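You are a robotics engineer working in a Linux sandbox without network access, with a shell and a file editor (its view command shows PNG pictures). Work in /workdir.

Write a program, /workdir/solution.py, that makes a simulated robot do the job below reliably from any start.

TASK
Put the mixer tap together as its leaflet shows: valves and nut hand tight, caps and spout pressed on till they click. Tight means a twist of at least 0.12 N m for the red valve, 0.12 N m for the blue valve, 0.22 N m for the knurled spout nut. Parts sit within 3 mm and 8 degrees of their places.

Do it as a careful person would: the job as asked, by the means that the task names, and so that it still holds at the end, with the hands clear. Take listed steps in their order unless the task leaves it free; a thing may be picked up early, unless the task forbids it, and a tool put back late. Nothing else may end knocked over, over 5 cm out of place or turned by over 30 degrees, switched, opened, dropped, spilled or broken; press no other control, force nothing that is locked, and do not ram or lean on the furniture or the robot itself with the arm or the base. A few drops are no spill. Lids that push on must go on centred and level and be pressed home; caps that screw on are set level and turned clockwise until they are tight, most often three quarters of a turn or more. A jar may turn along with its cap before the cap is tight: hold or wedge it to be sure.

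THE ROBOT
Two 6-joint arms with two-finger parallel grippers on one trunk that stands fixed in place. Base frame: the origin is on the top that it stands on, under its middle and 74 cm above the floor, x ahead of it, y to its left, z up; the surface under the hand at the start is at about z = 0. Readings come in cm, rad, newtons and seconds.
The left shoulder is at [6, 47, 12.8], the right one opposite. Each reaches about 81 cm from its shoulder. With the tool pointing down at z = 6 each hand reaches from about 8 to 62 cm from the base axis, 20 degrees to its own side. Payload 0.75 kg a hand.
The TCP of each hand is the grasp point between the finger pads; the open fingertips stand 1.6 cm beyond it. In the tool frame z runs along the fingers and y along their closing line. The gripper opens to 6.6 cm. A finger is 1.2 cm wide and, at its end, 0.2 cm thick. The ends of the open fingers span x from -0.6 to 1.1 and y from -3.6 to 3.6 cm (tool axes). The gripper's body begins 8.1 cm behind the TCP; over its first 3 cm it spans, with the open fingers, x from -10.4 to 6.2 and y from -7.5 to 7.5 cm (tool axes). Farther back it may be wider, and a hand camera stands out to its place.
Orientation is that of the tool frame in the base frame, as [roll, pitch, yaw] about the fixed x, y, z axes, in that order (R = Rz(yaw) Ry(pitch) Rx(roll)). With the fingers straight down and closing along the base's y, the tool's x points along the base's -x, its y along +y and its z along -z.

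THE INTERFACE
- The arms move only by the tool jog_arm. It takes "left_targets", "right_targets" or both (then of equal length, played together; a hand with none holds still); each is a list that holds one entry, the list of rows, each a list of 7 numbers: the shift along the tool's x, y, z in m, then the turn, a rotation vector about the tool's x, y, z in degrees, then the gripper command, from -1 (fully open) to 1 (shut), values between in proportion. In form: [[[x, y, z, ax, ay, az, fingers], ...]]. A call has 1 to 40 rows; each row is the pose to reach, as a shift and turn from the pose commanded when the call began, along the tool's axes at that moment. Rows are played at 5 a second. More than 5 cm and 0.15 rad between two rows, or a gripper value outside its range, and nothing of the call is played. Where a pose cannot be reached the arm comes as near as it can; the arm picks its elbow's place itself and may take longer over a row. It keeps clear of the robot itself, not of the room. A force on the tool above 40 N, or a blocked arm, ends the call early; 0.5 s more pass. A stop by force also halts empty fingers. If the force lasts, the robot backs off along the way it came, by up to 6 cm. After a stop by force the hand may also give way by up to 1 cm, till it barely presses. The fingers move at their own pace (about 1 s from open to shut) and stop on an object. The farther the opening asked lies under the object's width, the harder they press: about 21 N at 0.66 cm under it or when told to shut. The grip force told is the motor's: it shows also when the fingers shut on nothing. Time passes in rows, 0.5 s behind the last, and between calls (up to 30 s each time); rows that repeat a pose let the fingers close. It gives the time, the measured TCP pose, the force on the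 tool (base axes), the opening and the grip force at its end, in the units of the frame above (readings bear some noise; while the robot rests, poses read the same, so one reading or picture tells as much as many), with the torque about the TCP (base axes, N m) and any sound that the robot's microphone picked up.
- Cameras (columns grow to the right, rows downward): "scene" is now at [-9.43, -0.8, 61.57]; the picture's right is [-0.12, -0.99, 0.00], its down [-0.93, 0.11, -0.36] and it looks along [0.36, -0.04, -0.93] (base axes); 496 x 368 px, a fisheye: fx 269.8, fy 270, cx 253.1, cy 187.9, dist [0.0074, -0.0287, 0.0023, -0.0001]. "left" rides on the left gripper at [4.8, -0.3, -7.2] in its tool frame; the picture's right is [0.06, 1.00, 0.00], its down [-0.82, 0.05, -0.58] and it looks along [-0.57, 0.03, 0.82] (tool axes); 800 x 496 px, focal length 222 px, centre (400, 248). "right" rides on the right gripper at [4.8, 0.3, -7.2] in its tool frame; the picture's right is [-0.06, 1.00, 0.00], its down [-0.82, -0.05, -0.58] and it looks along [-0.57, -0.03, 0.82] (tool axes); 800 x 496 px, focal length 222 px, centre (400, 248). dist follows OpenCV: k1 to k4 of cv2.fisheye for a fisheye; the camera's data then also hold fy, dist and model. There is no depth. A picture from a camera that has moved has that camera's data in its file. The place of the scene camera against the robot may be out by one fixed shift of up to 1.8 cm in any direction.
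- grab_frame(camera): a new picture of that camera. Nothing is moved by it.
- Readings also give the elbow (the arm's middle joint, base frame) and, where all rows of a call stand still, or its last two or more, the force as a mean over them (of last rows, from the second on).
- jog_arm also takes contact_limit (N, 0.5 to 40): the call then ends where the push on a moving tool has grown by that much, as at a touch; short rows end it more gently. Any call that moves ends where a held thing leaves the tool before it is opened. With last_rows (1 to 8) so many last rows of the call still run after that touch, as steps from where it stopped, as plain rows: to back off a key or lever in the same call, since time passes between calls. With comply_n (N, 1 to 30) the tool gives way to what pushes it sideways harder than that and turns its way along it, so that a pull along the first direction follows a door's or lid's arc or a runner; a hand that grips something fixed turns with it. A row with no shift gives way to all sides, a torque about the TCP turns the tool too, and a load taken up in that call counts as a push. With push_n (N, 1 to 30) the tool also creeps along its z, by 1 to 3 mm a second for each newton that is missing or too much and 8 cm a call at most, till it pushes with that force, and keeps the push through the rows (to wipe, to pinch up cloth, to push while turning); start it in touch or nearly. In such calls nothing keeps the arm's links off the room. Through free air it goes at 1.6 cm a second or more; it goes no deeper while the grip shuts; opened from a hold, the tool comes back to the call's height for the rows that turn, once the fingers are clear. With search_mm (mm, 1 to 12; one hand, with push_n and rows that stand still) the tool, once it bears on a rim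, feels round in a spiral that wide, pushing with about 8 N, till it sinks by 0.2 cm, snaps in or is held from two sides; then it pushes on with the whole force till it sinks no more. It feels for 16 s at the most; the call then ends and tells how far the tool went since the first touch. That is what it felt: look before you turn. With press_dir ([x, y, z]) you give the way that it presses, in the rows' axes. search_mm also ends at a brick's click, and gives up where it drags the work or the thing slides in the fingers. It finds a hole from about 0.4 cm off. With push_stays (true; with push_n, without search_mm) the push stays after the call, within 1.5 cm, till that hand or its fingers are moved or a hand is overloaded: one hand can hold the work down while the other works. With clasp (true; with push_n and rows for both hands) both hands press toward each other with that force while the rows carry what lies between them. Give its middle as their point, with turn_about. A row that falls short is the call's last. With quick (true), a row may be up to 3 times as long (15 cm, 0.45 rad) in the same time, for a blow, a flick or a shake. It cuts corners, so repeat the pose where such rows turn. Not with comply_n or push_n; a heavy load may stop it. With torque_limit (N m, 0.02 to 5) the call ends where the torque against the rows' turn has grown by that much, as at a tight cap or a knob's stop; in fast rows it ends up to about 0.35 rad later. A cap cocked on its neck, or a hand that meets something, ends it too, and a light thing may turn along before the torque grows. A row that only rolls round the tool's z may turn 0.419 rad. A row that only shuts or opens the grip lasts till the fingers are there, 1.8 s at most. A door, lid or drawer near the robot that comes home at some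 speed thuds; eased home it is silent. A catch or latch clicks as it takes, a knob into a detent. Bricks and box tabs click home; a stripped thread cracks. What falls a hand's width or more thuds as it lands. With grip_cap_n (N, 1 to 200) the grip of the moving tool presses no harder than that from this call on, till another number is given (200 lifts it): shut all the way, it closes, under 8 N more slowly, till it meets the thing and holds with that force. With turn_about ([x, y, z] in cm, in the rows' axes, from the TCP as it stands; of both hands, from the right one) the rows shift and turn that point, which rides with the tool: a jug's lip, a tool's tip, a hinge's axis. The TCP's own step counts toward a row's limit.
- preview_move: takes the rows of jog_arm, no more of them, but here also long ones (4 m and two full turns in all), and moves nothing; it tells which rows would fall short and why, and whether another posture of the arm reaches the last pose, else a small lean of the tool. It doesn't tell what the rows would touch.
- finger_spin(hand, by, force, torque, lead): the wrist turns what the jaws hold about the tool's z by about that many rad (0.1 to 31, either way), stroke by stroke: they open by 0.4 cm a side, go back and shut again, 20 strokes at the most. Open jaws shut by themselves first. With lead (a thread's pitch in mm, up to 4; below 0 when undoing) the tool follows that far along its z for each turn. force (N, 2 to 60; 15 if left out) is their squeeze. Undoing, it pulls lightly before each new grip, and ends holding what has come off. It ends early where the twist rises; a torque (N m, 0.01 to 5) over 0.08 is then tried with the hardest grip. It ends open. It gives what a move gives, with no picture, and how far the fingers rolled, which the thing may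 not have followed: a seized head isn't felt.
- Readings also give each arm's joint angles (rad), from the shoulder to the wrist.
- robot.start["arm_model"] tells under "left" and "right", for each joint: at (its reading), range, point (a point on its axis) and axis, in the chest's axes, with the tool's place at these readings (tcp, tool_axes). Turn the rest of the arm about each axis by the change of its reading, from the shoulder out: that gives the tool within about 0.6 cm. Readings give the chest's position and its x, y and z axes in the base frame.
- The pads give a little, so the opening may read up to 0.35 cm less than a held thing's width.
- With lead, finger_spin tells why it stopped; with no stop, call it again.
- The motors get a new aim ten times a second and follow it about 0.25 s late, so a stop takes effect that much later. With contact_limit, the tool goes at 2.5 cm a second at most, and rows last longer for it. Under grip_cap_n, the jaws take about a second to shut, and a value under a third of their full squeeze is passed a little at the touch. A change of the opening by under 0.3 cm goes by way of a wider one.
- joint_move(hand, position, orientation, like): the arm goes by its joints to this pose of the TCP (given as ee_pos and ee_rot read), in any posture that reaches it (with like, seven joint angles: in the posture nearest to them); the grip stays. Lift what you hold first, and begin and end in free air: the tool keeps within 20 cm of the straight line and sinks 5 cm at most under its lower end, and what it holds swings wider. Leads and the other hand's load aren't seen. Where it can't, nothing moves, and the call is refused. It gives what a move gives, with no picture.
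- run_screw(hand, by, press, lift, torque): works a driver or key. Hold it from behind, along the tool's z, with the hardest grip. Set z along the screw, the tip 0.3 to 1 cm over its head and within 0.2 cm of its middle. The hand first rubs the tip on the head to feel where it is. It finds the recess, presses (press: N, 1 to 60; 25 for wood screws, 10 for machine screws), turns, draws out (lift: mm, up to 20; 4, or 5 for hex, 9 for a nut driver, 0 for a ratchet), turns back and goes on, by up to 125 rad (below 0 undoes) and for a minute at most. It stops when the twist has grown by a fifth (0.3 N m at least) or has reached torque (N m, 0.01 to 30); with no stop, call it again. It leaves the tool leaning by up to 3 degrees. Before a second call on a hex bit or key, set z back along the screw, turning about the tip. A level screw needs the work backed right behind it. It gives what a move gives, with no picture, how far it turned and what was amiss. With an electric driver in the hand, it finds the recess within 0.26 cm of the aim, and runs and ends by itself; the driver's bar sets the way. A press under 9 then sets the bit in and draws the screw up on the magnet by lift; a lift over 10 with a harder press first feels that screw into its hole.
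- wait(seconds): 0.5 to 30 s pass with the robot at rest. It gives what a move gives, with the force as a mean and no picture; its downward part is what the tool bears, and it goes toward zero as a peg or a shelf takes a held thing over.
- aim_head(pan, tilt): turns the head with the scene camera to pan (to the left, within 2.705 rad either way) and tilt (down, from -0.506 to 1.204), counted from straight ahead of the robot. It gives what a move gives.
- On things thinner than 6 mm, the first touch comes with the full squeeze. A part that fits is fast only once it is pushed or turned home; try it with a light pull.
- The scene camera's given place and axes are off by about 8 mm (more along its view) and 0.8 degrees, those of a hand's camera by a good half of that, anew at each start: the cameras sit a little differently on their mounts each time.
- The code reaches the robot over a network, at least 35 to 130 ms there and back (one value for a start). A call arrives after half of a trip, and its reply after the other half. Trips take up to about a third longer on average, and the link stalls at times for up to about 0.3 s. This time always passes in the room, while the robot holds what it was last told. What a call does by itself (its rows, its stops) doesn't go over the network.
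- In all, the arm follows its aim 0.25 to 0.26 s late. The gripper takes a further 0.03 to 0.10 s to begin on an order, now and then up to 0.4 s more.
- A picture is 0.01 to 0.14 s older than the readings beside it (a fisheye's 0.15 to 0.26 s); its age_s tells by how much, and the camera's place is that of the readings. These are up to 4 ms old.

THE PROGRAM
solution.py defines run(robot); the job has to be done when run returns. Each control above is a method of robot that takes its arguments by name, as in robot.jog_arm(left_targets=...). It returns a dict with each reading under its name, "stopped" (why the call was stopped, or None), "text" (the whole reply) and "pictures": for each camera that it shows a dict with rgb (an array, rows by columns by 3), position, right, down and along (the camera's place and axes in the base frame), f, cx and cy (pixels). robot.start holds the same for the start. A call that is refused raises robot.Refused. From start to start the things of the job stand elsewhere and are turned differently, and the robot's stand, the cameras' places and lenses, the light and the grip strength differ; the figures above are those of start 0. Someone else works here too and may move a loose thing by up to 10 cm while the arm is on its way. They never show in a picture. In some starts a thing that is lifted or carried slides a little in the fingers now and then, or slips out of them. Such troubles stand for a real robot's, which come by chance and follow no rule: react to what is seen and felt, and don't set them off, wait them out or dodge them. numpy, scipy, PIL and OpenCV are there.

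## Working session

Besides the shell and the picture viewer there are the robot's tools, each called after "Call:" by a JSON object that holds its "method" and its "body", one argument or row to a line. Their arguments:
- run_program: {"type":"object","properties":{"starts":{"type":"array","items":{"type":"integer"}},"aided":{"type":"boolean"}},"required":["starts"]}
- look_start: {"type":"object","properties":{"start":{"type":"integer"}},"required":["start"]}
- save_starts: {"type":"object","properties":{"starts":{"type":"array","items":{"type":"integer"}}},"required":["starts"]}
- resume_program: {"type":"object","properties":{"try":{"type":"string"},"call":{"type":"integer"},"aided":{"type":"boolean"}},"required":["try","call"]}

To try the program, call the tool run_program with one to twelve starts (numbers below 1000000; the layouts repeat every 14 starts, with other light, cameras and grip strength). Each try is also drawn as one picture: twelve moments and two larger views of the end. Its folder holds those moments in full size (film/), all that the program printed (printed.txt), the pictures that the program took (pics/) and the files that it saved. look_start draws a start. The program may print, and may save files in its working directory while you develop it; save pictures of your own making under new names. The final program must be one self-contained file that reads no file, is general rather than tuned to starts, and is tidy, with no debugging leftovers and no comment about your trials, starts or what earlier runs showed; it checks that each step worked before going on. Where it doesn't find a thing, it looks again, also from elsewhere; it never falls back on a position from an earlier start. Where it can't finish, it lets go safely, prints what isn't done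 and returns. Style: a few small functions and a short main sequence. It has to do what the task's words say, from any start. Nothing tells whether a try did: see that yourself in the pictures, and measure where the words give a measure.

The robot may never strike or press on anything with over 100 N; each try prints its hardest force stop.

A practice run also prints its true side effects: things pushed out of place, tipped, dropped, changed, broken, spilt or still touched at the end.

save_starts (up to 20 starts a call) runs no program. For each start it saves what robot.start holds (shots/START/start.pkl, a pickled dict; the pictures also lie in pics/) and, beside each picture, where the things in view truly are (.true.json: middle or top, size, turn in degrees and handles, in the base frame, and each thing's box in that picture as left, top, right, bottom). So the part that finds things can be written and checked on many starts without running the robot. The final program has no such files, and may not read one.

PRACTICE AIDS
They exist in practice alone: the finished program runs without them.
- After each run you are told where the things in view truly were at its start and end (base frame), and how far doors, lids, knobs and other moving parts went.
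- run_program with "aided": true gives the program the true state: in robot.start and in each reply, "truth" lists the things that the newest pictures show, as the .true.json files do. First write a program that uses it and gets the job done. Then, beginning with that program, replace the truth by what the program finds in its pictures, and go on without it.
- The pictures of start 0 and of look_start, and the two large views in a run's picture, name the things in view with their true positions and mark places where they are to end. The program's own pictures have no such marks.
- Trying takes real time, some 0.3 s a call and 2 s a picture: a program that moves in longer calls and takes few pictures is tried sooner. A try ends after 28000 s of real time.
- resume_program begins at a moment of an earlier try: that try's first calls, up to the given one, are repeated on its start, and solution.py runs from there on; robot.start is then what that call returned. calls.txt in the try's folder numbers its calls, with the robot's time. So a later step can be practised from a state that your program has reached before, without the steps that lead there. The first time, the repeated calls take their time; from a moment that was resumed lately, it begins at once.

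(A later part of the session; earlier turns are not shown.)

```bash
cd /workdir; cat src/40_arm.py src/65_bench.py
```

```text
# ---------------------------------------------------------------- arms

UPPER_ARM, ELBOW_BEND, FOREARM, HAND = 30.586, 0.196, 30.0, 19.975
JOINT_LIMITS = np.array([(-3.0, 3.0), (-1.7, 1.2), (0.42, 3.0), (-3.0, 3.0), (0.25, 2.15), (-2.95, 2.95)])
JOINT_AT_REST = np.array([0.3, 0.6, 0.6, 1.5, 1.5, 2.0]) / 1000
WIDEST = 6.6
KEEP_OUT = np.array([(0, 3.3, -2.5, 14.9), (0, -3.3, -2.5, 14.9), (0, 3.4, -8.2, 16.8), (0, -3.4, -8.2, 16.8), (-5.8, 0, -17.2, 19.1)])


def sag(joints):
    """How far gravity pulls each joint past its command."""
    return np.array([0, 8 + 21 * np.sin(joints[1] + ELBOW_BEND), 7, 0, 0, 0]) / 1000


def friction(joints):
    """How far each joint trails its command while it moves."""
    return np.array([3, 12 + 8 * abs(np.sin(joints[1] + ELBOW_BEND)), 9, 3, 4.5, 4.5]) / 1000


class Arm:
    """One arm with its camera. Its poses are calibrated and given in the jig's frame."""

    def __init__(self, robot, name):
        self.robot, self.name = robot, name
        self.side = 1 if name == "left" else -1
        self.shoulder = np.array([6, 47 * self.side, 12.8])
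        self.base, self.offsets, self.sounds = np.eye(4), np.zeros(6), ""
        self.read(robot.start)
        self.mount = inv(self.forward(self.joints)) @ Picture(robot.start["pictures"][name]).pose
        self.command, self.trend = self.joints - sag(self.joints) / 3, np.zeros(6)
        self.opening, self.parked, self.jig_views, self.failures = WIDEST, True, [], []
        self.part, self.hold, self.dropped = None, None, False

    def elbow(self, joints):
        turned = about("z", -self.side * joints[..., 0]) @ about("y", joints[..., 1] + ELBOW_BEND)
        return frame(self.shoulder) @ turned @ up(UPPER_ARM)

    def forward(self, joints):
        q = np.moveaxis(joints, -1, 0)
        wrist = self.elbow(joints) @ about("y", q[2] - ELBOW_BEND) @ up(FOREARM)
        return wrist @ about("z", -self.side * q[3]) @ about("y", q[4]) @ about("z", -self.side * q[5]) @ up(HAND)

    def inverse(self, pose):
        x, y, z = np.moveaxis(pose[..., :3, 3] - HAND * pose[..., :3, 2] - self.shoulder, -1, 0)
        swing, rise, span = np.arctan2(y, x), np.arctan2(np.hypot(x, y), z), np.sqrt(x * x + y * y + z * z)
        excess = UPPER_ARM ** 2 - FOREARM ** 2
        upper = rise - np.arccos(np.minimum((span ** 2 + excess) / (2 * UPPER_ARM * span), 1))
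        lower = rise + np.arccos(np.minimum((span ** 2 - excess) / (2 * FOREARM * span), 1))
        hand = about("y", -lower) @ about("z", -swing) @ pose
        return np.stack([-self.side * swing, upper - ELBOW_BEND, lower - upper + ELBOW_BEND,
                         -self.side * np.arctan2(hand[..., 1, 2], hand[..., 0, 2]), np.arccos(hand[..., 2, 2].clip(-1, 1)),
                         -self.side * np.arctan2(hand[..., 2, 1], -hand[..., 2, 0])], -1)

    def pose_at(self, joints):
        return self.base @ self.forward(joints + self.offsets)

    def joints_for(self, pose):
        return self.inverse(inv(self.base) @ pose) - self.offsets

    def reaches(self, pose, slack=0.0):
        joints = self.joints_for(pose)
        return ((joints > JOINT_LIMITS[:, 0] - slack) & (joints < JOINT_LIMITS[:, 1] + slack)).all(-1)

    @property
    def pose(self):
        return self.pose_at(self.joints)

    def body_gap(self, poses):
        """How far the hand stays from the zone round the arm's foot that the robot keeps it out of."""
        foot = apply(self.base, [(*self.shoulder[:2], 2)])
        return (norm(apply(poses, KEEP_OUT[:, :3]) - foot, axis=-1) - KEEP_OUT[:, 3]).min(-1)

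    def read(self, reply):
        turn = Rotation.from_euler("xyz", reply[f"{self.name}_ee_rot"]).as_rotvec()
        self.joints = self.inverse(frame(reply[f"{self.name}_ee_pos"], turn))
        self.width = reply[f"{self.name}_width"]
        self.force, self.torque = (np.array(reply[f"{self.name}_{key}"]) for key in ("contact_force", "wrist_torque"))
        self.sounds += str(reply.get("heard", ""))
        return reply

    def route(self, start, goal, step):
        """Joint angles from one set to another, the tool going round the shoulder at an even climb."""
        ends = self.forward(np.array([start, goal]))
        places = ends[:, :3, 3] - self.shoulder
        polar = np.column_stack([np.hypot(*places.T[:2]), np.arctan2(*places.T[1::-1]), places[:, 2]])
        swing = abs(polar[1, 1] - polar[0, 1]) * polar[:, 0].max()
        turned = max(abs(goal - start)[3:].max(), norm(untwist(inv(ends[0]) @ ends[1])[3:]))
        count = int(max(np.hypot(swing, norm((polar[1] - polar[0])[::2])) / step, turned / 0.11)) + 1
        shares = np.arange(1, count + 1)[:, None] / count
        radius, angle, height = (polar[0] + shares * (polar[1] - polar[0])).T
        blend = start + shares * (goal - start)
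        poses = self.forward(blend)
        poses[:, :3, 3] = np.column_stack([radius * np.cos(angle), radius * np.sin(angle), height]) + self.shoulder
        joints = self.inverse(poses)
        fine = ((joints > JOINT_LIMITS[:, 0] - 0.1) & (joints < JOINT_LIMITS[:, 1] + 0.04)).all()
        return joints if fine else blend

    def move(self, *poses, step=3.5, opening=None):
        """Goes through the poses in free air, pausing at each so as not to cut the corner."""
        self.opening = self.opening if opening is None else min(opening, WIDEST)
        path = [self.joints]
        for pose in poses:
            if not self.reaches(pose, slack=0.05):
                raise Trouble(f"a place is out of the {self.name} arm's reach")
            path.extend([path[-1]] * 2 * (len(path) > 1) + [*self.route(path[-1], self.joints_for(pose), step)])
        stopped = self.follow(path[1:])
        if stopped:
            raise Trouble(f"the {self.name} arm was stopped on its way: {stopped}")

    def settle(self, pose):
        """A slow move that waits till the joints have caught up. A hand that pressed on something rises in several goes."""
        for _ in range(3):
            path = self.route(self.joints, self.joints_for(pose), 0.8)
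            stopped = self.follow([*path, path[-1]])
            if stopped or self.pose[2, 3] > pose[2, 3] - 0.5:
                break
        return stopped

    def steer(self, pose, point):
        """The change of the shoulder's lift and of the wrist that puts the tool's point where the pose has it."""
        def misses(change):
            reached = self.pose_at(self.joints + np.insert(change, (0, 1), 0))
            return np.r_[(apply(reached, [point]) - apply(pose, [point]))[0], 10 * untwist(reached @ inv(pose))[5]]
        return np.insert(least_squares(misses, np.zeros(4), method="lm").x, (0, 1), 0)

    def hop(self, pose, point):
        """Brings the tool's point down onto its place in the pose, and presses a little beyond.

        The joints stick, so the last stretch is left to the shoulder, with a trim by the wrist.
        """
        goal = self.joints_for(pose)
        down = np.eye(6)[1] / norm((inv(self.base) @ pose)[:2, 3] - self.shoulder[:2])
        self.settle(self.pose_at(goal - 1.4 * down))
        self.settle(self.pose_at(goal - 0.6 * down))
        for beyond, enough in (0.35, -0.2), (0.25, 0.1), (0.25, 0.1):
            end = self.joints + self.steer(pose, point) * (1, 1, 1, 0.6, 0.6, 0.6) + beyond * down
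            self.follow([*np.linspace(self.joints, end, 4)[1:], end])
            if apply(self.pose - pose, [point])[0, 2] < enough or self.force[2] > 18:
                break

    def balls(self, joints, width, load=()):
        """Balls that fill the hand, its load and the forearm at these joint angles."""
        local, poses = np.vstack([hand_balls(width), *load]), self.pose_at(joints)
        elbow = (self.base @ self.elbow(joints + self.offsets))[..., None, :3, 3]
        forearm = elbow + np.linspace(0, 0.85, 6)[:, None] * (apply(poses, [(0, 0, -HAND)]) - elbow)
        return np.concatenate([apply(poses, local[:, :3]), forearm], -2), np.r_[local[:, 3], np.full(6, 3.5)]

    def follow(self, path):
        """Goes through joint angles, each command led by what sag and friction will take; tells why it stopped."""
        commands, first, last = [self.command], self.joints, self.joints
        for joints in path:
            moving = abs(joints - last) > JOINT_AT_REST
            self.trend = np.where(moving, np.sign(joints - last), self.trend)
            command = np.where(moving, joints - sag(joints) + friction(joints) * self.trend, commands[-1])
            stride = untwist(inv(self.forward(commands[-1])) @ self.forward(command))
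            rows = int(max(norm(stride[:3]) / 4.6, norm(stride[3:]) / 0.135)) + 1
            commands.extend(np.linspace(commands[-1], command, rows + 1)[1:])
            last = np.where(moving, joints, last)
        for start in range(0, len(commands) - 1, 23):
            poses = self.forward(np.array(commands[start:start + 24]))
            stopped = self.jog(untwist(inv(poses[0]) @ poses[1:]))["stopped"]
            if stopped:
                self.command = self.joints - sag(self.joints)
                return stopped
        self.command = np.where(last != first, self.joints - sag(self.joints) + friction(self.joints) * self.trend, self.command)
        return None

    def jog(self, twists, **options):
        grip = 1 - 2 * self.opening / WIDEST
        rows = [[*row[:3] / 100, *np.degrees(row[3:]), grip] for row in np.array(twists, float)]
        reply = self.read(self.robot.jog_arm(**{f"{self.name}_targets": [np.array(rows).tolist()]}, **options))
        rest, play = self.joints - sag(self.joints), friction(self.joints) * ("push_n" not in options)
        self.command = rest + np.clip(self.command - rest, -play, play)
        if "left the tool" in str(reply["stopped"]):
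            self.dropped = True
            raise Trouble(f"the {self.name} hand lost what it held")
        return reply

    def grip(self, opening):
        self.opening = min(opening, WIDEST)
        self.jog(np.zeros((1, 6)))

    def press(self, force, **options):
        """Pushes straight down, whichever way the hand leans."""
        self.jog(np.zeros((8, 6)), push_n=force, press_dir=(-self.pose[2, :3]).tolist(), **options)

    def look(self):
        picture = Picture(self.robot.grab_frame(camera=self.name)["pictures"][self.name])
        picture.arm, picture.joints, picture.width = self, self.joints, self.width
        picture.pose = self.pose @ self.mount
        picture.hide(fingers(self.width, 8) + knuckles(self.width), self.pose, margin=3)
        return picture


# ---------------------------------------------------------------- the bench and what is on it

# Views for the left hand, mirrored for the right one: x, y, z, and yaw and lean in degrees.
TABLE_VIEWS = [(30, 38, 25, 0, 0), (39, 44, 25, 35, 0), (42, 32, 24, 0, 12), (39, 17, 23, -20, 15), (31, 16, 23, -90, 0),
               (27, 13, 22, 0, 0), (18, 15, 22, -5, -5), (19, 17, 22, -90, 0), (13, 23, 22, -150, 0), (9, 21, 23, 155, 0),
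               (15, 29, 23, 0, 0), (27, 30, 24, 80, 0)]
OUTER_VIEWS = [(44, 50, 26, 20, 10), (43, 58, 26, 0, 10), (36, 60, 26, 45, 5), (28, 67, 26, 70, 0), (33, 68, 26, 20, 0)]
JIG_VIEWS = [(-7, 4, 15, 0, 5), (-3, 9, 14, -80, -5), (0, 12, 14, -130, 0), (-8, 12, 14, -35, 20), (-4, 6, 16, 40, -5),
             (-3, 3, 12, -30, -8)]
ALL_PARTS = [PLATE, SPOUT, RED_VALVE, BLUE_VALVE, RED_CAP, BLUE_CAP, LIMITER, NUT, *[RING] * 3, *[HANDLE] * 2, *[SHROUD] * 2, *[SEAT] * 2]
AT_FIRST, FALLEN, ANYHOW = range(3)


def view_pose(arm, x, y, z, yaw, lean):
    return pointing((x, y * arm.side, z), np.radians(yaw) * arm.side, np.radians(lean))


class Bench:
    """The two arms and all that is known of the things on the table, in the jig's frame."""

    def __init__(self, robot):
        self.robot, self.arms = robot, [Arm(robot, name) for name in ("left", "right")]
        self.parts, self.fixtures, self.clutter, self.robot_solids, self.mirages = [], {}, [], [], []
        self.last_seen, self.random = np.array([-15.0, 0, 0]), np.random.default_rng(0)

    def obstacles(self, without=None):
        others = [*self.fixtures.values(), *(part for part in self.parts if part is not without)]
        return [*JIG, *self.robot_solids, *self.clutter, *(hull for thing in others for hull in thing.hulls)]

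    def solids(self, without=None):
        others = [*self.fixtures.values(), *(part for part in self.parts if part is not without)]
        return [*JIG, *(solid for thing in others for solid in thing.solids)]

    def tap(self):
        return [*JIG, *(solid for part in self.parts if part.fitted and part.kind not in BUSHES for solid in part.solids)]

    def spout_home(self):
        return self.fixtures[STAND].pose @ up(0.6)

    def busy_arms(self):
        return [arm for arm in self.arms if not arm.parked]

    def fitted(self, kind, y):
        return next((part for part in self.parts if part.fitted and part.kind is kind and abs(part.pose[1, 3] - y) < 2), None)

    def missing(self):
        counts = collections.Counter(ALL_PARTS) - collections.Counter(part.kind for part in self.parts)
        return list(counts.elements())

    def lose(self, part):
        self.parts.remove(part)
        self.last_seen = part.pose[:3, 3]

    def doubt(self, part):
        """Forgets a loose part that is not there or cannot be got at; after a second time it is sought elsewhere first."""
        self.lose(part)
        self.mirages.append(part)

    def area(self, state):
        """The cells in which things are looked for: those about the jig first; for fallen parts, only those in reach."""
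        spans = np.min([norm((CELLS - apply(arm.base, [arm.shoulder]))[..., :2], axis=2) for arm in self.arms], 0)
        return ((abs(CELLS[..., 1]) < 50) | (state == ANYHOW)) & ((spans < 68) | (state == AT_FIRST))

    def set_up(self):
        """Finds the jig, calibrates both arms on it and takes stock of the table."""
        for arm in self.arms:
            arm.move(pointing((25, 38 * arm.side, 28), -0.4 * arm.side))
        base, pictures = inv(find_jig(self.robot)), []
        self.robot_solids = [solid.moved(base) for solid in (cylinder("black", 5.5, -1, 8), cylinder("black", 3, -1, 60))]
        for arm in self.arms:
            arm.base = arm.first_base = base
            calibrate_mount(arm)
            poses = [*(base @ view_pose(arm, *view) for view in TABLE_VIEWS), *(view_pose(arm, *view) for view in JIG_VIEWS)]
            for index, pose in enumerate(poses):
                if index == len(TABLE_VIEWS):
                    arm.move(raised(arm, poses[index], 24))
                arm.move(raised(arm, pose, 0))
                pictures.append(arm.look())
                sight_jig(pictures[-1], JIG)
            if len(arm.jig_views) < 4:
                raise Trouble(f"the {arm.name} hand's camera does not find the jig")
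            arm.move(raised(arm, arm.pose, 24), base @ pointing((25, 38 * arm.side, 28), -0.4 * arm.side))
        for picture in pictures:
            picture.pose = picture.arm.pose_at(picture.joints) @ picture.arm.mount
        self.take_stock(pictures, AT_FIRST)
        self.clutter = unknown_things(pictures, self.solids())

    def take_stock(self, pictures, state):
        """Forgets the loose parts that are no longer where they were, and looks for all that are missing."""
        for picture in pictures:
            picture.materials = materials_in(picture)
        for kind in STAND, RACK, LEAFLET:
            if kind not in self.fixtures:
                fit = max(find(pictures, kind, 0, [], self.solids(), self.area(state)), key=lambda fit: fit.quality)
                self.fixtures[kind] = Part(kind, frame(fit.pose[:3, 3] * (1, 1, 0)) @ about("z", heading(fit.pose)))
        self.parts = [part for part in self.parts if part.fitted or self.still_there(pictures, part)]
        for kind, count in collections.Counter(self.missing()).items():
            for fit in sorted(self.sightings(pictures, kind, state), key=lambda fit: -fit.quality):
                known, doubts = (sum(norm((fit.pose - part.pose)[:3, 3]) < 1.5 for part in parts if part.kind is kind)
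                                 for parts in (self.parts, self.mirages))
                if count and not known and doubts < 2 and fit.quality > kind.sure * (0.8 if state == AT_FIRST else 1):
                    note("found", kind.name, fit.quality, fit.pose[:3, 3], np.degrees(tilt_of(fit.pose)))
                    self.parts.append(Part(kind, fit.pose, strayed=state != AT_FIRST))
                    count -= 1

    def still_there(self, pictures, part):
        points = apply(part.pose, part.kind.balls[:, :3])
        views = [view for view in best_views(pictures, points, 4)
                 if sample(view.free, view.project(points)).all() and unit(view.pose[:3, 3] - points[0])[2] > 0.6]
        return len(views) < 2 or locate(views, part.kind, part.pose, 0.4, self.solids(part)).quality > 0.17

    def sightings(self, pictures, kind, state):
        """Fits of a kind of part wherever it may rest. The spout may also be in its stand, or have fallen over its post."""
        fallen, small = state != AT_FIRST, kind.radius < 4
        supports = [*self.fixtures[RACK].solids] if kind is RING or fallen else []
        for part in self.parts:
            if part.kind is PLATE and small and (part.fitted or kind.colour not in ("chrome", "black")):
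                supports += part.solids
        if small and fallen:
            supports += [*JIG[:4], *self.fixtures[STAND].solids[:2]]
        others = [solid for solid in (*self.solids(), *self.robot_solids, *self.clutter) if solid not in supports]
        tilts, area = [0] * (kind is not SPOUT) + [*kind.tilts] * fallen, self.area(state)
        fits = [fit for tilt in tilts for fit in find(pictures, kind, tilt, supports, others, area)]
        if small and state == ANYHOW:
            beside = area & (widened(footprint(supports), 3) > 0)
            fits += [fit for tilt in (25, 55, 85, 125, 155) for fit in find(pictures, kind, tilt, supports, others, beside)]
        if kind is SPOUT:
            guesses = [(self.spout_home(), 0.3, 0.004)]
            for yaw, pitch in lattice(np.linspace(-0.3, 0.3, 7), (1.58, 1.72)) if fallen else ():
                on_post = self.fixtures[STAND].pose @ frame((9.7, 0, 11.15)) @ about("z", yaw) @ about("y", pitch)
                guesses.append((on_post @ up(-8), 1.5, 0.1))
            fits += [locate(best_views(pictures, apply(guess, kind.balls[:, :3]), 5, 0), kind, guess, within, self.solids(), wobble)
                     for guess, within, wobble in guesses]
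        middles = [solid.middle for solid in kind.solids]
        return [fit for fit in fits if clearance(self.fixtures[LEAFLET].solids, apply(fit.pose, middles), 0.0).min() > -0.5]

    def look_from(self, arm, poses):
        pictures = []
        for pose in poses:
            for height in pose[2, 3] + np.array([0, 4, 8]):
                view = raised(arm, pose, height)
                if arm.reaches(view) and crowding(arm, view, WIDEST, self.obstacles()) < 0.05:
                    travel(self, arm, view, opening=WIDEST)
                    pictures.append(arm.look())
                    break
        return pictures

    def look_round(self, place):
        arm = min(self.arms, key=lambda arm: norm(apply(arm.base, [arm.shoulder]) - place))
        yaw = np.arctan2(*(place - apply(arm.base, [arm.shoulder])[0])[1::-1])
        views = [(7, 0, 0, 0, 10), (2, 8, 0, -50, 0), (-5, 5, 0, -20, 0), (-5, -5, 0, 20, 0), (2, -8, 0, 50, 0), (0, 0, 0, 0, -5)]
        return self.look_from(arm, [frame((*place[:2], 17)) @ about("z", yaw) @ view_pose(arm, *view) for view in views])

    def search(self, kind):
        """Looks for the missing parts: round where one was seen last, then all over the table, from other places each time.

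        For the kind that is needed now, it goes on to look farther out and for one that leans on something.
        """
        for attempt in range(6):
            if not self.missing() or (attempt > 1 and kind not in self.missing()):
                return
            if attempt == 4:
                self.mirages.clear()
            shift = self.random.uniform(-2, 2, 3) * (1, 1, 0)
            if attempt % 2:
                views = TABLE_VIEWS + OUTER_VIEWS * (attempt > 1)
                pictures = [picture for arm in self.arms
                            for picture in self.look_from(arm, [frame(shift) @ arm.base @ view_pose(arm, *view) for view in views])]
            else:
                pictures = self.look_round(self.last_seen + shift)
            if pictures:
                self.take_stock(pictures, FALLEN if attempt < 2 else ANYHOW)
            if attempt in (3, 5):
                self.clutter += unknown_things(pictures, self.solids() + self.clutter)
```

```bash
cd /workdir; cat src/60_planning.py src/30_models.py
```

```text
# ---------------------------------------------------------------- planning

TABLE = box("table", (-200, 200), (-200, 200), (-5, 0))
LEANS, STEEP_LEANS = np.radians((0, 10, 18, 26, 36, -10, -20, -30)), np.radians((-34, -22, 0, 30, 44, 54))


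def clearance(solids, centres, radii, far=4.0):
    """How far each ball is from the nearest solid, up to `far`."""
    flat, gaps = centres.reshape(-1, 3), np.broadcast_to(far + radii, centres.shape[:-1]).flatten()
    for solid in solids:
        near = np.flatnonzero(norm(flat - solid.middle, axis=1) < solid.radius + gaps)
        gaps[near] = np.minimum(gaps[near], (flat[near] @ solid.planes[:, :3].T + solid.planes[:, 3]).max(1))
    return gaps.reshape(centres.shape[:-1]) - radii


def crowding(arm, poses, width, solids):
    """A cost for each pose, which grows as the hand nears the solids or the table."""
    centres, radii = arm.balls(arm.joints_for(poses), width)
    gaps = clearance(solids, centres, radii, far=2.0)
    gaps = np.minimum(gaps, np.where(radii > 1, centres[..., 2] - radii - 0.3, 2))
    return (0.1 * np.maximum(1.5 - gaps, 0) ** 2 + 10 * np.maximum(0.2 - gaps, 0)).sum(-1)


def lookout(pose, rise, aside=2.5):
    """A pose above and ahead of the given one, from which the fingers do not hide its place."""
    return frame(unit(pose[..., :3, 0] * (1, 1, 0)) * -aside + (0, 0, rise)) @ pose


def awkwardness(arm, tools, width, rise, solids):
    """A cost for coming down into each of these tool poses from `rise` above it; infinite out of reach."""
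    joints = arm.joints_for(tools)
    costs = 0.1 * joints[:, 5] ** 2 + 0.1 / np.maximum(joints[:, 2] - 0.4, 0.01) ** 2 + 8 * np.maximum(1.5 - arm.body_gap(tools), 0) ** 2
    for failed in arm.failures:
        costs += 12 * np.exp(-norm(untwist(inv(failed) @ tools) / (4, 4, 4, 0.3, 0.3, 0.3), axis=1) ** 2)
    fine = arm.reaches(tools) & arm.reaches(up(rise + 0.5) @ tools) & arm.reaches(lookout(tools, rise))
    if fine.any():
        costs[fine] += crowding(arm, tools[fine], width, solids) + crowding(arm, lookout(tools[fine], rise), WIDEST, solids)
    return np.where(fine, costs, np.inf)


def rise_over(part, tool):
    """How far a hand that grips the part has to rise to be clear of it."""
    top = max(solid.points[:, 2].max() for solid in part.solids)
    return np.clip(top - apply(tool, [PAD])[0, 2], 0.3, 6.2) + 1.7


def grips(part):
    """Groups of tool poses that take the part; those of one group hold it alike."""
    kind, rise, groups = part.kind, part.pose[2, 2], []
    if part.upright or (kind in (HANDLE, PLATE) and rise > 0.7):
        point = apply(part.pose, [(0, 0, kind.grip)])[0]
        yaws = heading(part.pose) + (np.array([0, np.pi]) if kind is RING and point[2] > 1.6 else kind.headings)
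        return [up(0.35 * abs(lean) * (kind.height > 1)) @ pointing(point, yaws, lean) @ frame(-PAD)
                for lean in LEANS if kind is not RING or abs(lean) < 0.2]
    girths = [part.pose @ up(kind.grip if rise > 0.7 else kind.waist)]
    if kind is SPOUT and abs(part.pose[2, 1]) > 0.8:
        girths.extend(part.pose @ ARCH @ about("y", np.radians((45, 90, 135))) @ frame((-ARCH[0, 3], 0, 0)))
    for girth in girths:
        point = np.maximum(girth[:3, 3], (-np.inf, -np.inf, 0.85))
        headings = [ALL_ROUND] if rise < -0.85 else np.arctan2(girth[1, 2], girth[0, 2]) + np.array([[0], [np.pi]])
        groups += [pointing(point, yaws, lean) @ frame(-PAD) for lean in STEEP_LEANS for yaws in headings]
    return groups


def onto_tap(kind, place):
    """The ways in which a part may go onto the tap: its poses, their costs, and how far above them the hand stops and starts."""
    def ways(hold):
        spins = kind.headings - kind.headings[0] if kind.keyed else ALL_ROUND
        swivels_in_fingers = kind is HANDLE and hold[2, 2] > -0.995
        leverage = abs(apply(inv(hold), [PAD])[0, 0]) * (kind is SPOUT)
        return place @ about("z", spins), 80 * swivels_in_fingers + 20 * leverage, max(kind.inside - kind.seat - 0.4, 0), kind.clear - kind.seat + 1.8
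    return ways


def onto_table(kind, spot, tilt=0, spins=ALL_ROUND):
    """The ways in which a part may be put on the table with little drop, about upright or lying at a tilt."""
    def ways(hold):
        if hold[2, 2] < -0.85 and not tilt:
            return spot @ about("z", spins), 0, 0, 2
        turned = pointing((0, 0, 0), 0, np.radians(np.arange(-60, 91, 4))) @ hold
        turned = about("z", -np.arctan2(turned[:, 1, 2], turned[:, 0, 2])) @ turned
        turned[:, :3, 3] = -apply(turned, kind.points).mean(1) + turned[:, :3, 3]
        turned[:, 2, 3] -= apply(turned, kind.points)[..., 2].min(1)
        balls = hand_balls(kind.width)
        drops = np.maximum((balls[:, 3] + 0.7 * (balls[:, 3] > 1) - apply(turned @ inv(hold), balls[:, :3])[..., 2]).max(1), 0)
        turned[:, 2, 3] += drops
        costs = ((tilt_of(turned) - tilt) / (0.15 if tilt or kind.height > 6 else 0.3)) ** 2 + 2 * drops
        costs += 30 * (1 - turned[:, 2, 1] ** 2) * (kind is SPOUT)
        best = np.argsort(costs)[:4]
        return (spot @ about("z", spins)[:, None] @ turned[best]).reshape(-1, 4, 4), np.tile(costs[best], len(spins)), 0, 2
    return ways


Leg = collections.namedtuple("Leg", "cost arm hold goal")


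def best_leg(bench, part, ways):
    """The best way for one arm to take a part and bring it to a goal; the hold is the part's pose in the tool's frame."""
    solids, width, legs = bench.obstacles(part), part.kind.opening, [Leg(np.inf, None, None, None)]
    for arm, tools in itertools.product(bench.arms, grips(part)):
        taking = awkwardness(arm, tools, width, rise_over(part, tools[0]) + 1, solids)
        if taking.min() < np.inf:
            hold = inv(tools[taking.argmin()]) @ part.pose
            goals, costs, low, high = ways(hold)
            costs = costs + awkwardness(arm, up(low) @ goals @ inv(hold), width, high - low, solids)
            leaning = tilt_of(about("x", np.pi) @ tools[0]) ** 2 * (15 if part.upright else 2)
            legs.append(Leg(taking.min() + costs.min() + leaning, arm, hold, goals[costs.argmin()]))
    return min(legs, key=lambda leg: leg.cost)


def onto_side(bench, part, spot, then):
    """The leg that lays a part on its side so that the next one goes best in those ways, with the cost of both."""
    pose, legs = part.pose, []
    for yaw in ALL_ROUND[::2]:
        leg = best_leg(bench, part, onto_table(part.kind, spot, np.radians(part.kind.tilts[0]), np.array([yaw])))
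        if leg.arm:
            part.put(leg.goal)
        legs.append(leg._replace(cost=leg.cost + min(best_leg(bench, part, then).cost, 80)))
        part.put(pose)
    return min(legs, key=lambda leg: leg.cost)


def free_spot(bench, part, shared=False):
    """An open place on the table, not far from the part; a shared one lies in reach of both arms."""
    spots = lattice(np.arange(-27, -6), np.arange(-36, 37), [0])
    room = clearance(bench.obstacles(part), spots + (0, 0, 0.3), 0.0, far=part.kind.radius + (5 if part.upright else 9))
    spans = np.array([norm(spots[:, :2] - apply(arm.base, [arm.shoulder])[0, :2], axis=1) for arm in bench.arms])
    nearest = norm(part.pose[:2, 3] - [apply(arm.base, [arm.shoulder])[0, :2] for arm in bench.arms], axis=1).argmin()
    stretch = np.maximum(abs((spans.max(0) if shared else spans[nearest]) - 42) - 11, 0)
    return frame(spots[np.argmax(room - 0.4 * stretch - 0.02 * norm(spots - part.pose[:3, 3], axis=1))])


def raised(arm, pose, height):
    """The pose lifted to that height, and drawn towards the shoulder as far as the arm's reach demands."""
    inward = unit((apply(arm.base, [arm.shoulder])[0] - pose[:3, 3]) * (1, 1, 0))
    shifts = np.r_[np.arange(0, 15, 0.5), -np.arange(0, 15, 0.5)]
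    poses = frame(shifts[:, None] * inward + (0, 0, max(height - pose[2, 3], 0))) @ pose
    fine = arm.reaches(poses)
    return poses[fine.argmax()] if fine.any() else pose


def lift(arm, rise):
    stopped = arm.settle(raised(arm, arm.pose, arm.pose[2, 3] + rise))
    if stopped:
        raise Trouble(f"the {arm.name} hand cannot rise: {stopped}")


def travel(bench, arm, goal, opening=None):
    """Moves the hand to the goal, over everything that is in its way."""
    for other in bench.arms:
        if other is not arm and not other.parked:
            park(bench, other)
    solids, routes, width = [TABLE, *bench.obstacles(arm.part)], [], max(arm.width, opening or arm.opening)
    load = [np.column_stack([apply(arm.hold, arm.part.kind.balls[:, :3]), arm.part.kind.balls[:, 3]])] if arm.part else ()
    for height in max(arm.pose[2, 3], goal[2, 3]) + np.arange(0, 24, 2):
        corners = [raised(arm, arm.pose, height), raised(arm, goal, height)]
        path = np.vstack([arm.joints_for(corners[0]), arm.route(*arm.joints_for(np.array(corners)), 2.0)])
        gap = clearance(solids, *arm.balls(path, width, load)).min()
        routes.append((min(gap, 1.8) - 0.02 * height, corners))
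        if gap > 1.8:
            break
    arm.parked = False
    stops = [arm.pose, *max(routes, key=lambda route: route[0])[1], goal]
    arm.move(*[pose for pose, last in zip(stops[1:-1], stops) if min(norm(pose - last), norm(pose - goal)) > 0.2], goal, opening=opening)


def park(bench, arm):
    arm.parked = True
    travel(bench, arm, arm.base @ pointing((25, 38 * arm.side, 28), -0.4 * arm.side), opening=WIDEST)
    arm.parked = True

# ---------------------------------------------------------------- the shapes of things

PORT_SPACING, BOARD_TOP, BAR_TOP, SHOULDER, LIP = 9.0, 2.52, 3.45, 6.0, 6.4
LEFT, MIDDLE, RIGHT = PORT_SPACING, 0.0, -PORT_SPACING
PLATE_TOP, STEM_TOP = 3.8, 11.7
TIP_MIDDLE, TIP_END, PAD = 0.33, 1.6, np.array([0.27, 0, 1.1])


def tube(material, radius, bend, angles, pose):
    """A tube bent round the y axis of the pose."""
    sections = apply(pose @ about("y", angles) @ frame((-bend, 0, 0)), circle(radius, sides=12))
    return [Solid(material, np.vstack(pair)) for pair in zip(sections, sections[1:])]


def port(y):
    return [cylinder("brass", 1.69, BAR_TOP, SHOULDER, y=y), disc("rim", 1.69, SHOULDER, y=y),
            cylinder("brass", 1.18, SHOULDER, LIP, y=y), disc("bore", 0.95, LIP, y=y)]


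def valve(colour):
    return [cylinder(colour, 0.83, 0, 0.35), cylinder("brass", 0.85, 0.35, 1.48), cylinder("brass", 1.52, 1.48, 1.8),
            cylinder(colour, 1.35, 1.8, 3.14, sides=6), lathe("brass", (0.37, 3.14), (0.37, 6.44), (0.25, 6.6), sides=16)]


def bush(colour):
    return [cylinder(colour, 0.85, 0, 1.4), disc("bore", 0.4, 1.4), disc("bore", 0.4, -0.01)]


def cap(colour):
    return [lathe(colour, (1.03, 0), (1.03, 1.0), (0.25, 1.25)), disc("bore", 0.5, -0.01)]


def spokes():
    pieces = cylinder("chrome", 0.38, 1, 2.16, sides=12), cylinder("chrome", 0.5, 2.16, 2.9, sides=12)
    return [piece.moved(up(1.08) @ about("z", quarter * np.pi / 2) @ about("y", np.pi / 2))
            for quarter in range(4) for piece in pieces]


def fingers(width, length=3.1):
    """The two fingers in the tool's frame, from their tips back to that length."""
    tip = np.array([(0.49, 0, 0), (-0.49, 0, 0), (0.49, 0.15, 0), (-0.49, 0.15, 0)])
    slopes = np.array([(0.81, 0.34, -3.1), (-1.17, 0.34, -3.1), (0.6, 1.41, -3.1), (-1.17, 1.41, -3.1)]) / 3.1
    points = np.vstack([tip, tip + slopes * length]) + (TIP_MIDDLE, width / 2, TIP_END)
    return [Solid("black", points * (1, side, 1)) for side in (-1, 1)]


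def knuckles(width):
    points = lattice((-2, 2.5), (1.6, 3.5), (-3.5, -5.5)) + (0, width / 2, 0)
    return [Solid("black", points * (1, side, 1)) for side in (-1, 1)]


def hand_balls(width):
    """Balls (x, y, z, radius) that fill the hand, in the tool's frame."""
    rise = np.array([0.15, 0.6, 1.2, 2, 3, 4.4, 6.2])
    radius = 0.1 + 0.24 * rise
    rows = [np.column_stack([x, side * (width / 2 + radius), TIP_END - rise, radius])
            for side in (-1, 1) for x in (radius - 0.16 - 0.38 * rise, 0.82 + 0.19 * rise - radius)]
    rail = [(0, y, -10, 2.2) for y in (-5.6, -3, 3, 5.6)]
    housing = [(x, 0, -11, 3) for x in (-7.8, -4, 0, 3.4)]
    return np.vstack([*rows, *rail, *housing, (-9, 0, -9.5, 1.4), (4.8, 0, -8.2, 1.6), (0, 0, -15.5, 4.5), (0, 0, -20, 4.5)])


ALL_ROUND = np.radians(np.arange(0, 360, 15))


class Kind:
    """A sort of part, with its foot at the origin.

    It is held `grip` above its foot, where it is `width` wide, from one of the `headings`. On the tap it passes
    over its place with its foot above `clear`, meets it at `entry`, is in it below `inside` and ends at `seat`.
    A `keyed` part has to end in line with the jig. After a fall it may lie at one of the `tilts`, in degrees.
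    A fit of its edges is believed from the quality `sure` on.
    """

    def __init__(self, name, solids, grip=0, width=0, entry=0, inside=0, seat=0, clear=0,
                 headings=ALL_ROUND, keyed=False, tilts=(), sure=0.33):
        self.name, self.solids, self.grip, self.width, self.sure = name, solids, grip, width, sure
        self.entry, self.inside, self.seat, self.clear = entry, inside, seat, max(clear, entry)
        self.headings, self.keyed, self.round, self.tilts = np.array(headings), keyed, headings is ALL_ROUND, tilts
        self.points = np.vstack([solid.points for solid in solids])
        self.radius, self.height = norm(self.points[:, :2], axis=1).max(), self.points[:, 2].max()
        ends = zip(self.points.min(0), self.points.max(0))
        self.balls = lattice(*(np.linspace(low, high, int((high - low) / 2.5) + 2) for low, high in ends), [0.3])
        self.opening, self.waist = width + (1.8 if self.height > 1 else 1.25), min(grip, self.height / 2)
        self.colour = dict(brass="wood", white="chrome").get(MATERIALS[solids[0].material], MATERIALS[solids[0].material])

    def resting(self, tilt):
        """Its pose where it rests on the origin at that tilt."""
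        turn = about("x", np.radians(tilt))
        points = apply(turn, self.points)
        return frame(-np.r_[(points.min(0) + points.max(0))[:2] / 2, points[:, 2].min()]) @ turn

    def reversed(self, pose):
        """Its pose in the same room, end for end."""
        half_turn = about("z" if abs(pose[2, 2]) < 0.7 else "x", np.pi)
        middle = frame(apply(pose, [(0, 0, self.height / 2)])[0])
        return middle @ half_turn @ inv(middle) @ pose


JIG = [box("wood", (-4.99, 4.82), (-14.35, 14.35), (0.08, BOARD_TOP)),
       box("red", (-4.6, -3.34), (6.6, 11.38), (BOARD_TOP, BOARD_TOP + 0.02)),
       box("blue", (-4.6, -3.34), (-11.38, -6.6), (BOARD_TOP, BOARD_TOP + 0.02)),
       box("brass", (-1.79, 1.79), (-11.42, 11.42), (BOARD_TOP, BAR_TOP)),
       *port(LEFT), *port(MIDDLE), *port(RIGHT)]
RACK = Kind("ring rack", [box("wood", (-2.2, 2.2), (-9, 9), (0, 0.35)), box("wood", (-0.6, 0.6), (-9, 9), (0, 1.5))], 1)
STAND = Kind("spout stand", [box("wood", (-19.35, 3.25), (-2.4, 2.4), (0, 2.9)), box("wood", (3.25, 11.5), (-2.4, 2.4), (0, 0.3)),
                             box("wood", (8.7, 10.7), (-1, 1), (0, 10.2)),
                             *[disc("bore", 1, 2.9).moved(frame((x, 0, 0))) for x in (-9.45, -16.45)]], 2)
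LEAFLET = Kind("leaflet", [Solid("white", [(x, y, z) for x, z in ((0, 0), (13.4, 26.5), (19.3, 0)) for y in (-21, 21)])])

PLATE = Kind("cover plate", [box("chrome", (-2.6, 2.6), (-12.25, 12.25), (0, 1.29)),
                             box("rim", (-2.6, 2.6), (-12.25, 12.25), (1.29, 1.3)),
                             *[disc("chrome", 1.8, 1.3, y=y) for y in (LEFT, MIDDLE, RIGHT)]],
             0.85, 5.2, 4.9, 2.95, BOARD_TOP, clear=LIP, headings=(-np.pi / 2, np.pi / 2), keyed=True)
SEAT = Kind("valve seat", bush("white"), 1.35, 1.7, LIP, 6.28, 3.6, tilts=[90], sure=0.36)
LIMITER = Kind("flow limiter", bush("green"), 1.35, 1.7, LIP, 6.28, 3.6, tilts=[90])
BUSHES = SEAT, LIMITER
RING = Kind("seal ring", tube("black", 0.2, 1.52, np.linspace(0, 2 * np.pi, 17), up(0.2) @ about("x", np.pi / 2)),
            0.5, 3.4, LIP, 6.22, 6.05)
RED_VALVE, BLUE_VALVE = (Kind(f"{colour} valve", valve(colour), 2.65, 2.4, LIP, 5.95, 5.1,
                              headings=np.arange(6) * np.pi / 3, tilts=[104]) for colour in ("red", "blue"))
NUT = Kind("spout nut", [lathe("brass", (2.08, 0), (2.18, 0.15), (2.18, 2.87)), lathe("rim", (2.18, 2.87), (1.73, 3.2)),
                         disc("bore", 0.94, 3.2), disc("rim", 1.8, -0.01)], 1.5, 4.4, LIP, 5.1, 4.15, tilts=[90, 180])
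SHROUD = Kind("valve shroud", [lathe("chrome", (2.24, 0), (1.98, 4.74)), lathe("rim", (1.98, 4.74), (1.4, 5)),
                               disc("chrome", 0.47, 5), disc("rim", 1.95, -0.01)],
              4.2, 4.0, 6.85, 4.3, PLATE_TOP, clear=STEM_TOP, tilts=[91, 180], sure=0.27)
HANDLE = Kind("cross handle", [cylinder("chrome", 1.09, 0, 1.99), disc("rim", 1.09, 1.99), disc("chrome", 0.5, 2), *spokes()],
              1.0, 2.5, STEM_TOP, 9.15, 8.8, headings=(np.arange(4) + 0.5) * np.pi / 2, keyed=True, sure=0.24)
RED_CAP, BLUE_CAP = (Kind(f"{colour} index cap", cap(colour), 0.7, 2.15, 11.65, 11.47, 10.9, tilts=[90, 180])
                     for colour in ("red", "blue"))
ARCH = frame((4.85, 0, 11.2))
SPOUT = Kind("spout", [cylinder("chrome", 0.85, 0, 2.3), cylinder("rim", 1.35, 2.3, 2.6), cylinder("chrome", 0.94, 2.6, 11.2),
                       *tube("chrome", 0.94, 4.85, np.linspace(0, np.pi, 9), ARCH),
                       cylinder("chrome", 0.94, 9.6, 11.2).moved(frame((9.7, 0, 0)))],
             11.0, 1.9, 7.4, 5.9, 5.1, headings=[0], keyed=True, tilts=[92, -92], sure=0.26)


class Part:
    """A thing on the bench. One that has strayed from where it was first may rest either way up."""

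    def __init__(self, kind, pose, strayed=False):
        self.kind, self.fitted, self.strayed, self.turned = kind, False, strayed, 0.0
        self.put(pose)

    def put(self, pose):
        self.pose, self.solids = pose, [solid.moved(pose) for solid in self.kind.solids]
        self.upright = pose[2, 2] > 0.97
        self.hulls = [Solid("black", np.vstack([solid.points, solid.points * (1, 1, 0) - (0, 0, 1)])) for solid in self.solids]
```

```bash
cd /workdir; cat src/55_finding.py; ls runs/023_start108; cat runs/023_start108/printed.txt; awk 'NR>380 && NR<700' runs/023_start108/calls.txt | grep -n grab | head -60
```

```text
# ---------------------------------------------------------------- finding things

CELL = 0.25
CELLS = lattice(np.arange(-42, 42, CELL), np.arange(-70, 70, CELL), [0]).reshape(336, 560, 3)


def footprint(solids, cells=CELLS):
    """The height of the solids over each cell."""
    heights = np.zeros(cells.shape[:2], "f4")
    for solid in sorted(solids, key=lambda solid: solid.points[:, 2].max()):
        outline = cv2.convexHull(((solid.points - cells[0, 0])[:, 1::-1] / CELL).round().astype("i4"))
        cv2.fillConvexPoly(heights, outline, float(solid.points[:, 2].max()))
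    return heights


def widened(heights, margin):
    size = 2 * round(abs(margin) / CELL) + 1
    change = cv2.dilate if margin > 0 else cv2.erode
    return change(heights.astype("f4"), cv2.getStructuringElement(cv2.MORPH_ELLIPSE, (size, size)))


def materials_in(picture):
    """For each pixel the material that its colour tells, as an index: chrome for any grey, rim for any other tint."""
    logs = np.log(cv2.GaussianBlur(picture.image.astype("f4"), (0, 0), 1.0) + 12)
    slope = np.hypot(*(cv2.Sobel(logs, -1, *order, scale=1 / 8) for order in ((1, 0), (0, 1)))).max(2)
    smooth = ((cv2.dilate(slope, np.ones((3, 3))) < 0.02) * picture.free).astype("u1")
    tones = np.log(picture.image.astype("f4") + 12) @ np.array([(1 / 3, 1, 0), (1 / 3, -1, 1), (1 / 3, 0, -1)], "f4")
    pixels = picture.project(CELLS[48:208:4, 140:420:4])
    table = sample(tones, pixels)[sample(smooth, pixels) > 0]
    tones -= np.median(table, 0) if len(table) else (5, 0, 0)
    light, red_green, green_blue = np.moveaxis(tones, 2, 0)
    plain = smooth * (abs(cv2.blur(tones, (3, 3)) + (0.2, 0, 0)) < (0.37, 0.05, 0.06)).all(2)
    _, regions, sizes, _ = cv2.connectedComponentsWithStats(plain, connectivity=4)
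    tests = dict(table=plain * (sizes[:, 4] > 1200)[regions] > 0,
                 red=(red_green > 0.6) & (green_blue < 0.35),
                 blue=(red_green + green_blue < -0.5) & (green_blue < -0.2),
                 green=(red_green < -0.25) & (green_blue > 0.2),
                 wood=(red_green + green_blue > 0.35) & (red_green > 0),
                 black=light < -0.7, rim=abs(red_green) > 0.25)
    return np.select(list(tests.values()), [MATERIALS.index(name) for name in tests], MATERIALS.index("chrome")).astype("u1")


def share_of(pictures, materials, heights):
    """For each cell, the share of the pictures that show one of the materials at its height."""
    points = (CELLS + np.multiply.outer(heights, (0, 0, 1)))[::2, ::2]
    wanted, views, hits = np.isin(MATERIALS, materials).astype("u1"), 0.1, 0
    for picture in pictures:
        pixels = picture.project(points)
        weight = sample(picture.free, pixels) * np.clip(2.5 * unit(picture.pose[:3, 3] - points)[..., 2] - 0.8, 0, 1)
        views, hits = views + weight, hits + weight * sample(wanted[picture.materials], pixels)
    return cv2.pyrUp((hits / views).astype("f4"))


def best_views(pictures, points, count, least=0.003):
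    """The pictures that show the points best: in full, from near and from above."""
    def merit(picture):
        sight = picture.pose[:3, 3] - np.mean(points, 0)
        return sample(picture.free, picture.project(points)).mean() ** 3 * sight[2] ** 2 / norm(sight) ** 3
    return [picture for picture in sorted(pictures, key=merit)[-count:] if merit(picture) >= least]


def tilt_of(pose):
    return np.arccos(pose[..., 2, 2].clip(-1, 1))


def locate(pictures, kind, guess, within, others=(), wobble=0.004):
    """The fit of a thing near the guess; it may be tilted from it by about `wobble`."""
    steps = np.linspace(-within, within, 2 * int(min(within / 0.12, 12)) + 1)
    shifts, starts = lattice(steps, steps, [0]), []
    pivot = frame(apply(guess, kind.points).mean(0))
    spins = not (kind.round and kind.radius < 4 and abs(guess[2, 2]) > 0.9)
    for turn in [0] if not spins else [-0.3, -0.15, 0, 0.15, 0.3] if kind.radius < 4 else [-0.04, 0, 0.04]:
        turned = pivot @ about("z", turn) @ inv(pivot) @ guess
        scores = sum(np.prod(scan(picture, kind.solids, turned, shifts), 0) for picture in pictures)
        starts.append((scores.max(), frame(shifts[scores.argmax()]), turned))
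    _, shift, turned = max(starts, key=lambda entry: entry[0])
    others = [solid.moved(inv(shift @ turned)) for solid in others if norm(solid.middle - pivot[:3, 3]) < solid.radius + kind.radius + 6]
    return Fit(pictures, kind.solids, shift @ turned, (0.3, 0.3, 0.15, wobble, wobble, 0.1 * spins), (4, 3, 2, 2),
               pivot=shift @ pivot, others=others)


def outline_matches(kind, tilt, shown):
    """Poses at which the outline of a large thing matches a map of where its material shows."""
    window, peaks, chosen = CELLS[:201, :201] - CELLS[100, 100], [], []
    for angle in np.radians(np.arange(-45, 46, 5) if kind is LEAFLET else np.arange(0, 360, 5)):
        pose = about("z", angle) @ kind.resting(tilt)
        inner = footprint([solid.moved(pose) for solid in kind.solids], window) > 0
        outer = widened(inner, 2.4) - widened(inner, 1)
        scores = cv2.filter2D(shown, -1, inner / inner.sum() - 0.6 * outer / outer.sum(), borderType=cv2.BORDER_CONSTANT)
        tops = np.argwhere(scores == widened(scores, 1))
        peaks += [(scores[i, j], CELLS[i, j], angle, pose) for i, j in tops[np.argsort(scores[tuple(tops.T)])[-3:]]]
    for _, place, angle, pose in sorted(peaks, key=lambda peak: -peak[0]):
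        if len(chosen) < 8 and all(norm(place - there) > 4 or abs(wrap(angle - turn)) > 0.25 for there, turn, _ in chosen):
            chosen.append((place, angle, frame(place) @ pose))
    return [pose for _, _, pose in chosen]


def edge_matches(pictures, kind, tilt, allowed, floor):
    """Poses over the allowed cells at which the edges of a small part match those of the pictures."""
    period = 360 if 0 < tilt < 180 else 1 if kind.round else 360 / len(kind.headings)
    matches, chosen = [], []
    for i, j in itertools.product(*(range(0, size, 16) for size in allowed.shape)):
        tile = np.s_[i:i + 16, j:j + 16]
        places = (CELLS[tile] + floor[tile][..., None] * (0, 0, 1))[allowed[tile]]
        views = best_views(pictures, places.mean(0) + circle(2.5, 1, sides=8), 4) if len(places) else []
        if len(views) < 2:
            continue
        middle, scores = places.mean(0), np.zeros((4, 16, 16), "f4")
        for angle in np.radians(np.arange(0, period, 22.5)):
            guess = frame(middle) @ about("z", angle) @ kind.resting(tilt)
            scores[:len(views), allowed[tile]] = [np.prod(scan(view, kind.solids, guess, places - middle), 0) for view in views]
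            fused = np.sort(ndimage.maximum_filter(scores, (1, 3, 3)) + 0.2 * scores, 0)[1:].mean(0)[allowed[tile]]
            matches.append((fused.max(), places[fused.argmax()], frame(places[fused.argmax()] - middle) @ guess))
    for _, place, pose in sorted(matches, key=lambda match: -match[0]):
        if len(chosen) < 8 and all(norm(place - there) > 1.5 for there, _ in chosen):
            chosen.append((place, pose))
    return [pose for _, pose in chosen]


def find(pictures, kind, tilt, supports, others, area):
    """Fits of a thing that rests at about this tilt in the area, on the table or on the supports, clear of all other solids."""
    floor, rest, large = widened(footprint(supports), 0.4), kind.resting(tilt), kind.radius > 4
    free = area & (widened(footprint(others), 0.4) == 0) & (floor < 4)
    height = floor + min(apply(rest, [(0, 0, kind.waist)])[0, 2], 0.5 if kind.colour == "chrome" else 3)
    shown = share_of(pictures, ["chrome", "black"] if kind.colour == "chrome" else [kind.colour], height) * free
    if large:
        guesses = outline_matches(kind, tilt, shown ** 2)
    elif kind.colour == "chrome":
        guesses = edge_matches(pictures, kind, tilt, free & (widened(widened(shown > 0.45, -0.5), 1) > 0), floor)
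    else:
        guesses = edge_matches(pictures, kind, tilt, free & (widened(shown > min(0.3 * kind.height, 0.3), 1.7) > 0), floor)
    if 0 < tilt < 180 and not large:
        guesses += [kind.reversed(guess) for guess in guesses]
    views = [best_views(pictures, apply(guess, kind.balls[:, :3]), 5, 0 if large else 0.003) for guess in guesses]
    wobble = 0.004 if tilt in (0, *kind.tilts) else 0.15
    return [locate(seen_in, kind, guess, 0.15 * kind.radius if large else 0.4, [*supports, *others], wobble)
            for guess, seen_in in zip(guesses, views) if len(seen_in) > 1]


def unknown_things(pictures, known):
    """Prisms round whatever else stands on the table."""
    standing, prisms = widened(footprint(known), 2) == 0, []
    for level, top in (0.5, 3), (3, 6), (6, 9), (9, 13):
        standing &= share_of(pictures, [name for name in MATERIALS if name not in ("table", "chrome")], level) > 0.75
        labels, count = ndimage.label(widened(widened(standing, -0.6), 0.6))
        for label in range(1, count + 1):
            outline = cv2.convexHull(CELLS[labels == label][:, :2].astype("f4"))[:, 0]
            prisms.append(Solid("black", [(x, y, z) for x, y in outline for z in (-1, top)]))
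    return prisms
calls.txt
film
film.png
pics
printed.txt
solution.py
Trying again: the fingers missed the seal ring.
Trying again: the seal ring is not where it was.
Trying again: the right hand lost what it held.
Trying again: the red valve did not go in.
Trying again: the fingers missed the red valve.
Trying again: the red valve is not where it was.
Trying again: the red valve is not where it was.
Trying again: the fingers missed the red valve.
Trying again: the red valve is not where it was.
Trying again: the red valve is not where it was.
Trying again: the red valve is not where it was.
Trying again: the red valve is not where it was.
Trying again: the red valve is not where it was.
Trying again: the red valve is not where it was.
Trying again: the red valve is not where it was.
Stopped: the red valve could not be fitted. Not done: red valve, blue valve, spout nut, valve shroud, valve shroud, cross handle, cross handle, red index cap, blue index cap, spout.
3:383 641.6 s grab_frame
5:385 642.9 s grab_frame
7:387 648.7 s grab_frame
9:389 650.6 s grab_frame
18:398 666.4 s grab_frame
59:439 720.5 s grab_frame
94:474 765.1 s grab_frame
125:505 807.9 s grab_frame
134:514 821.9 s grab_frame
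136:516 823.6 s grab_frame
144:524 836.0 s grab_frame
160:540 858.4 s grab_frame
162:542 860.0 s grab_frame
165:545 867.6 s grab_frame
167:547 869.3 s grab_frame
192:572 918.1 s grab_frame
194:574 920.1 s grab_frame
198:578 923.1 s grab_frame
202:582 926.1 s grab_frame
204:584 928.0 s grab_frame
230:610 982.0 s grab_frame
234:614 985.0 s grab_frame
238:618 988.6 s grab_frame
242:622 992.2 s grab_frame
246:626 995.3 s grab_frame
250:630 999.1 s grab_frame
254:634 1002.1 s grab_frame
```

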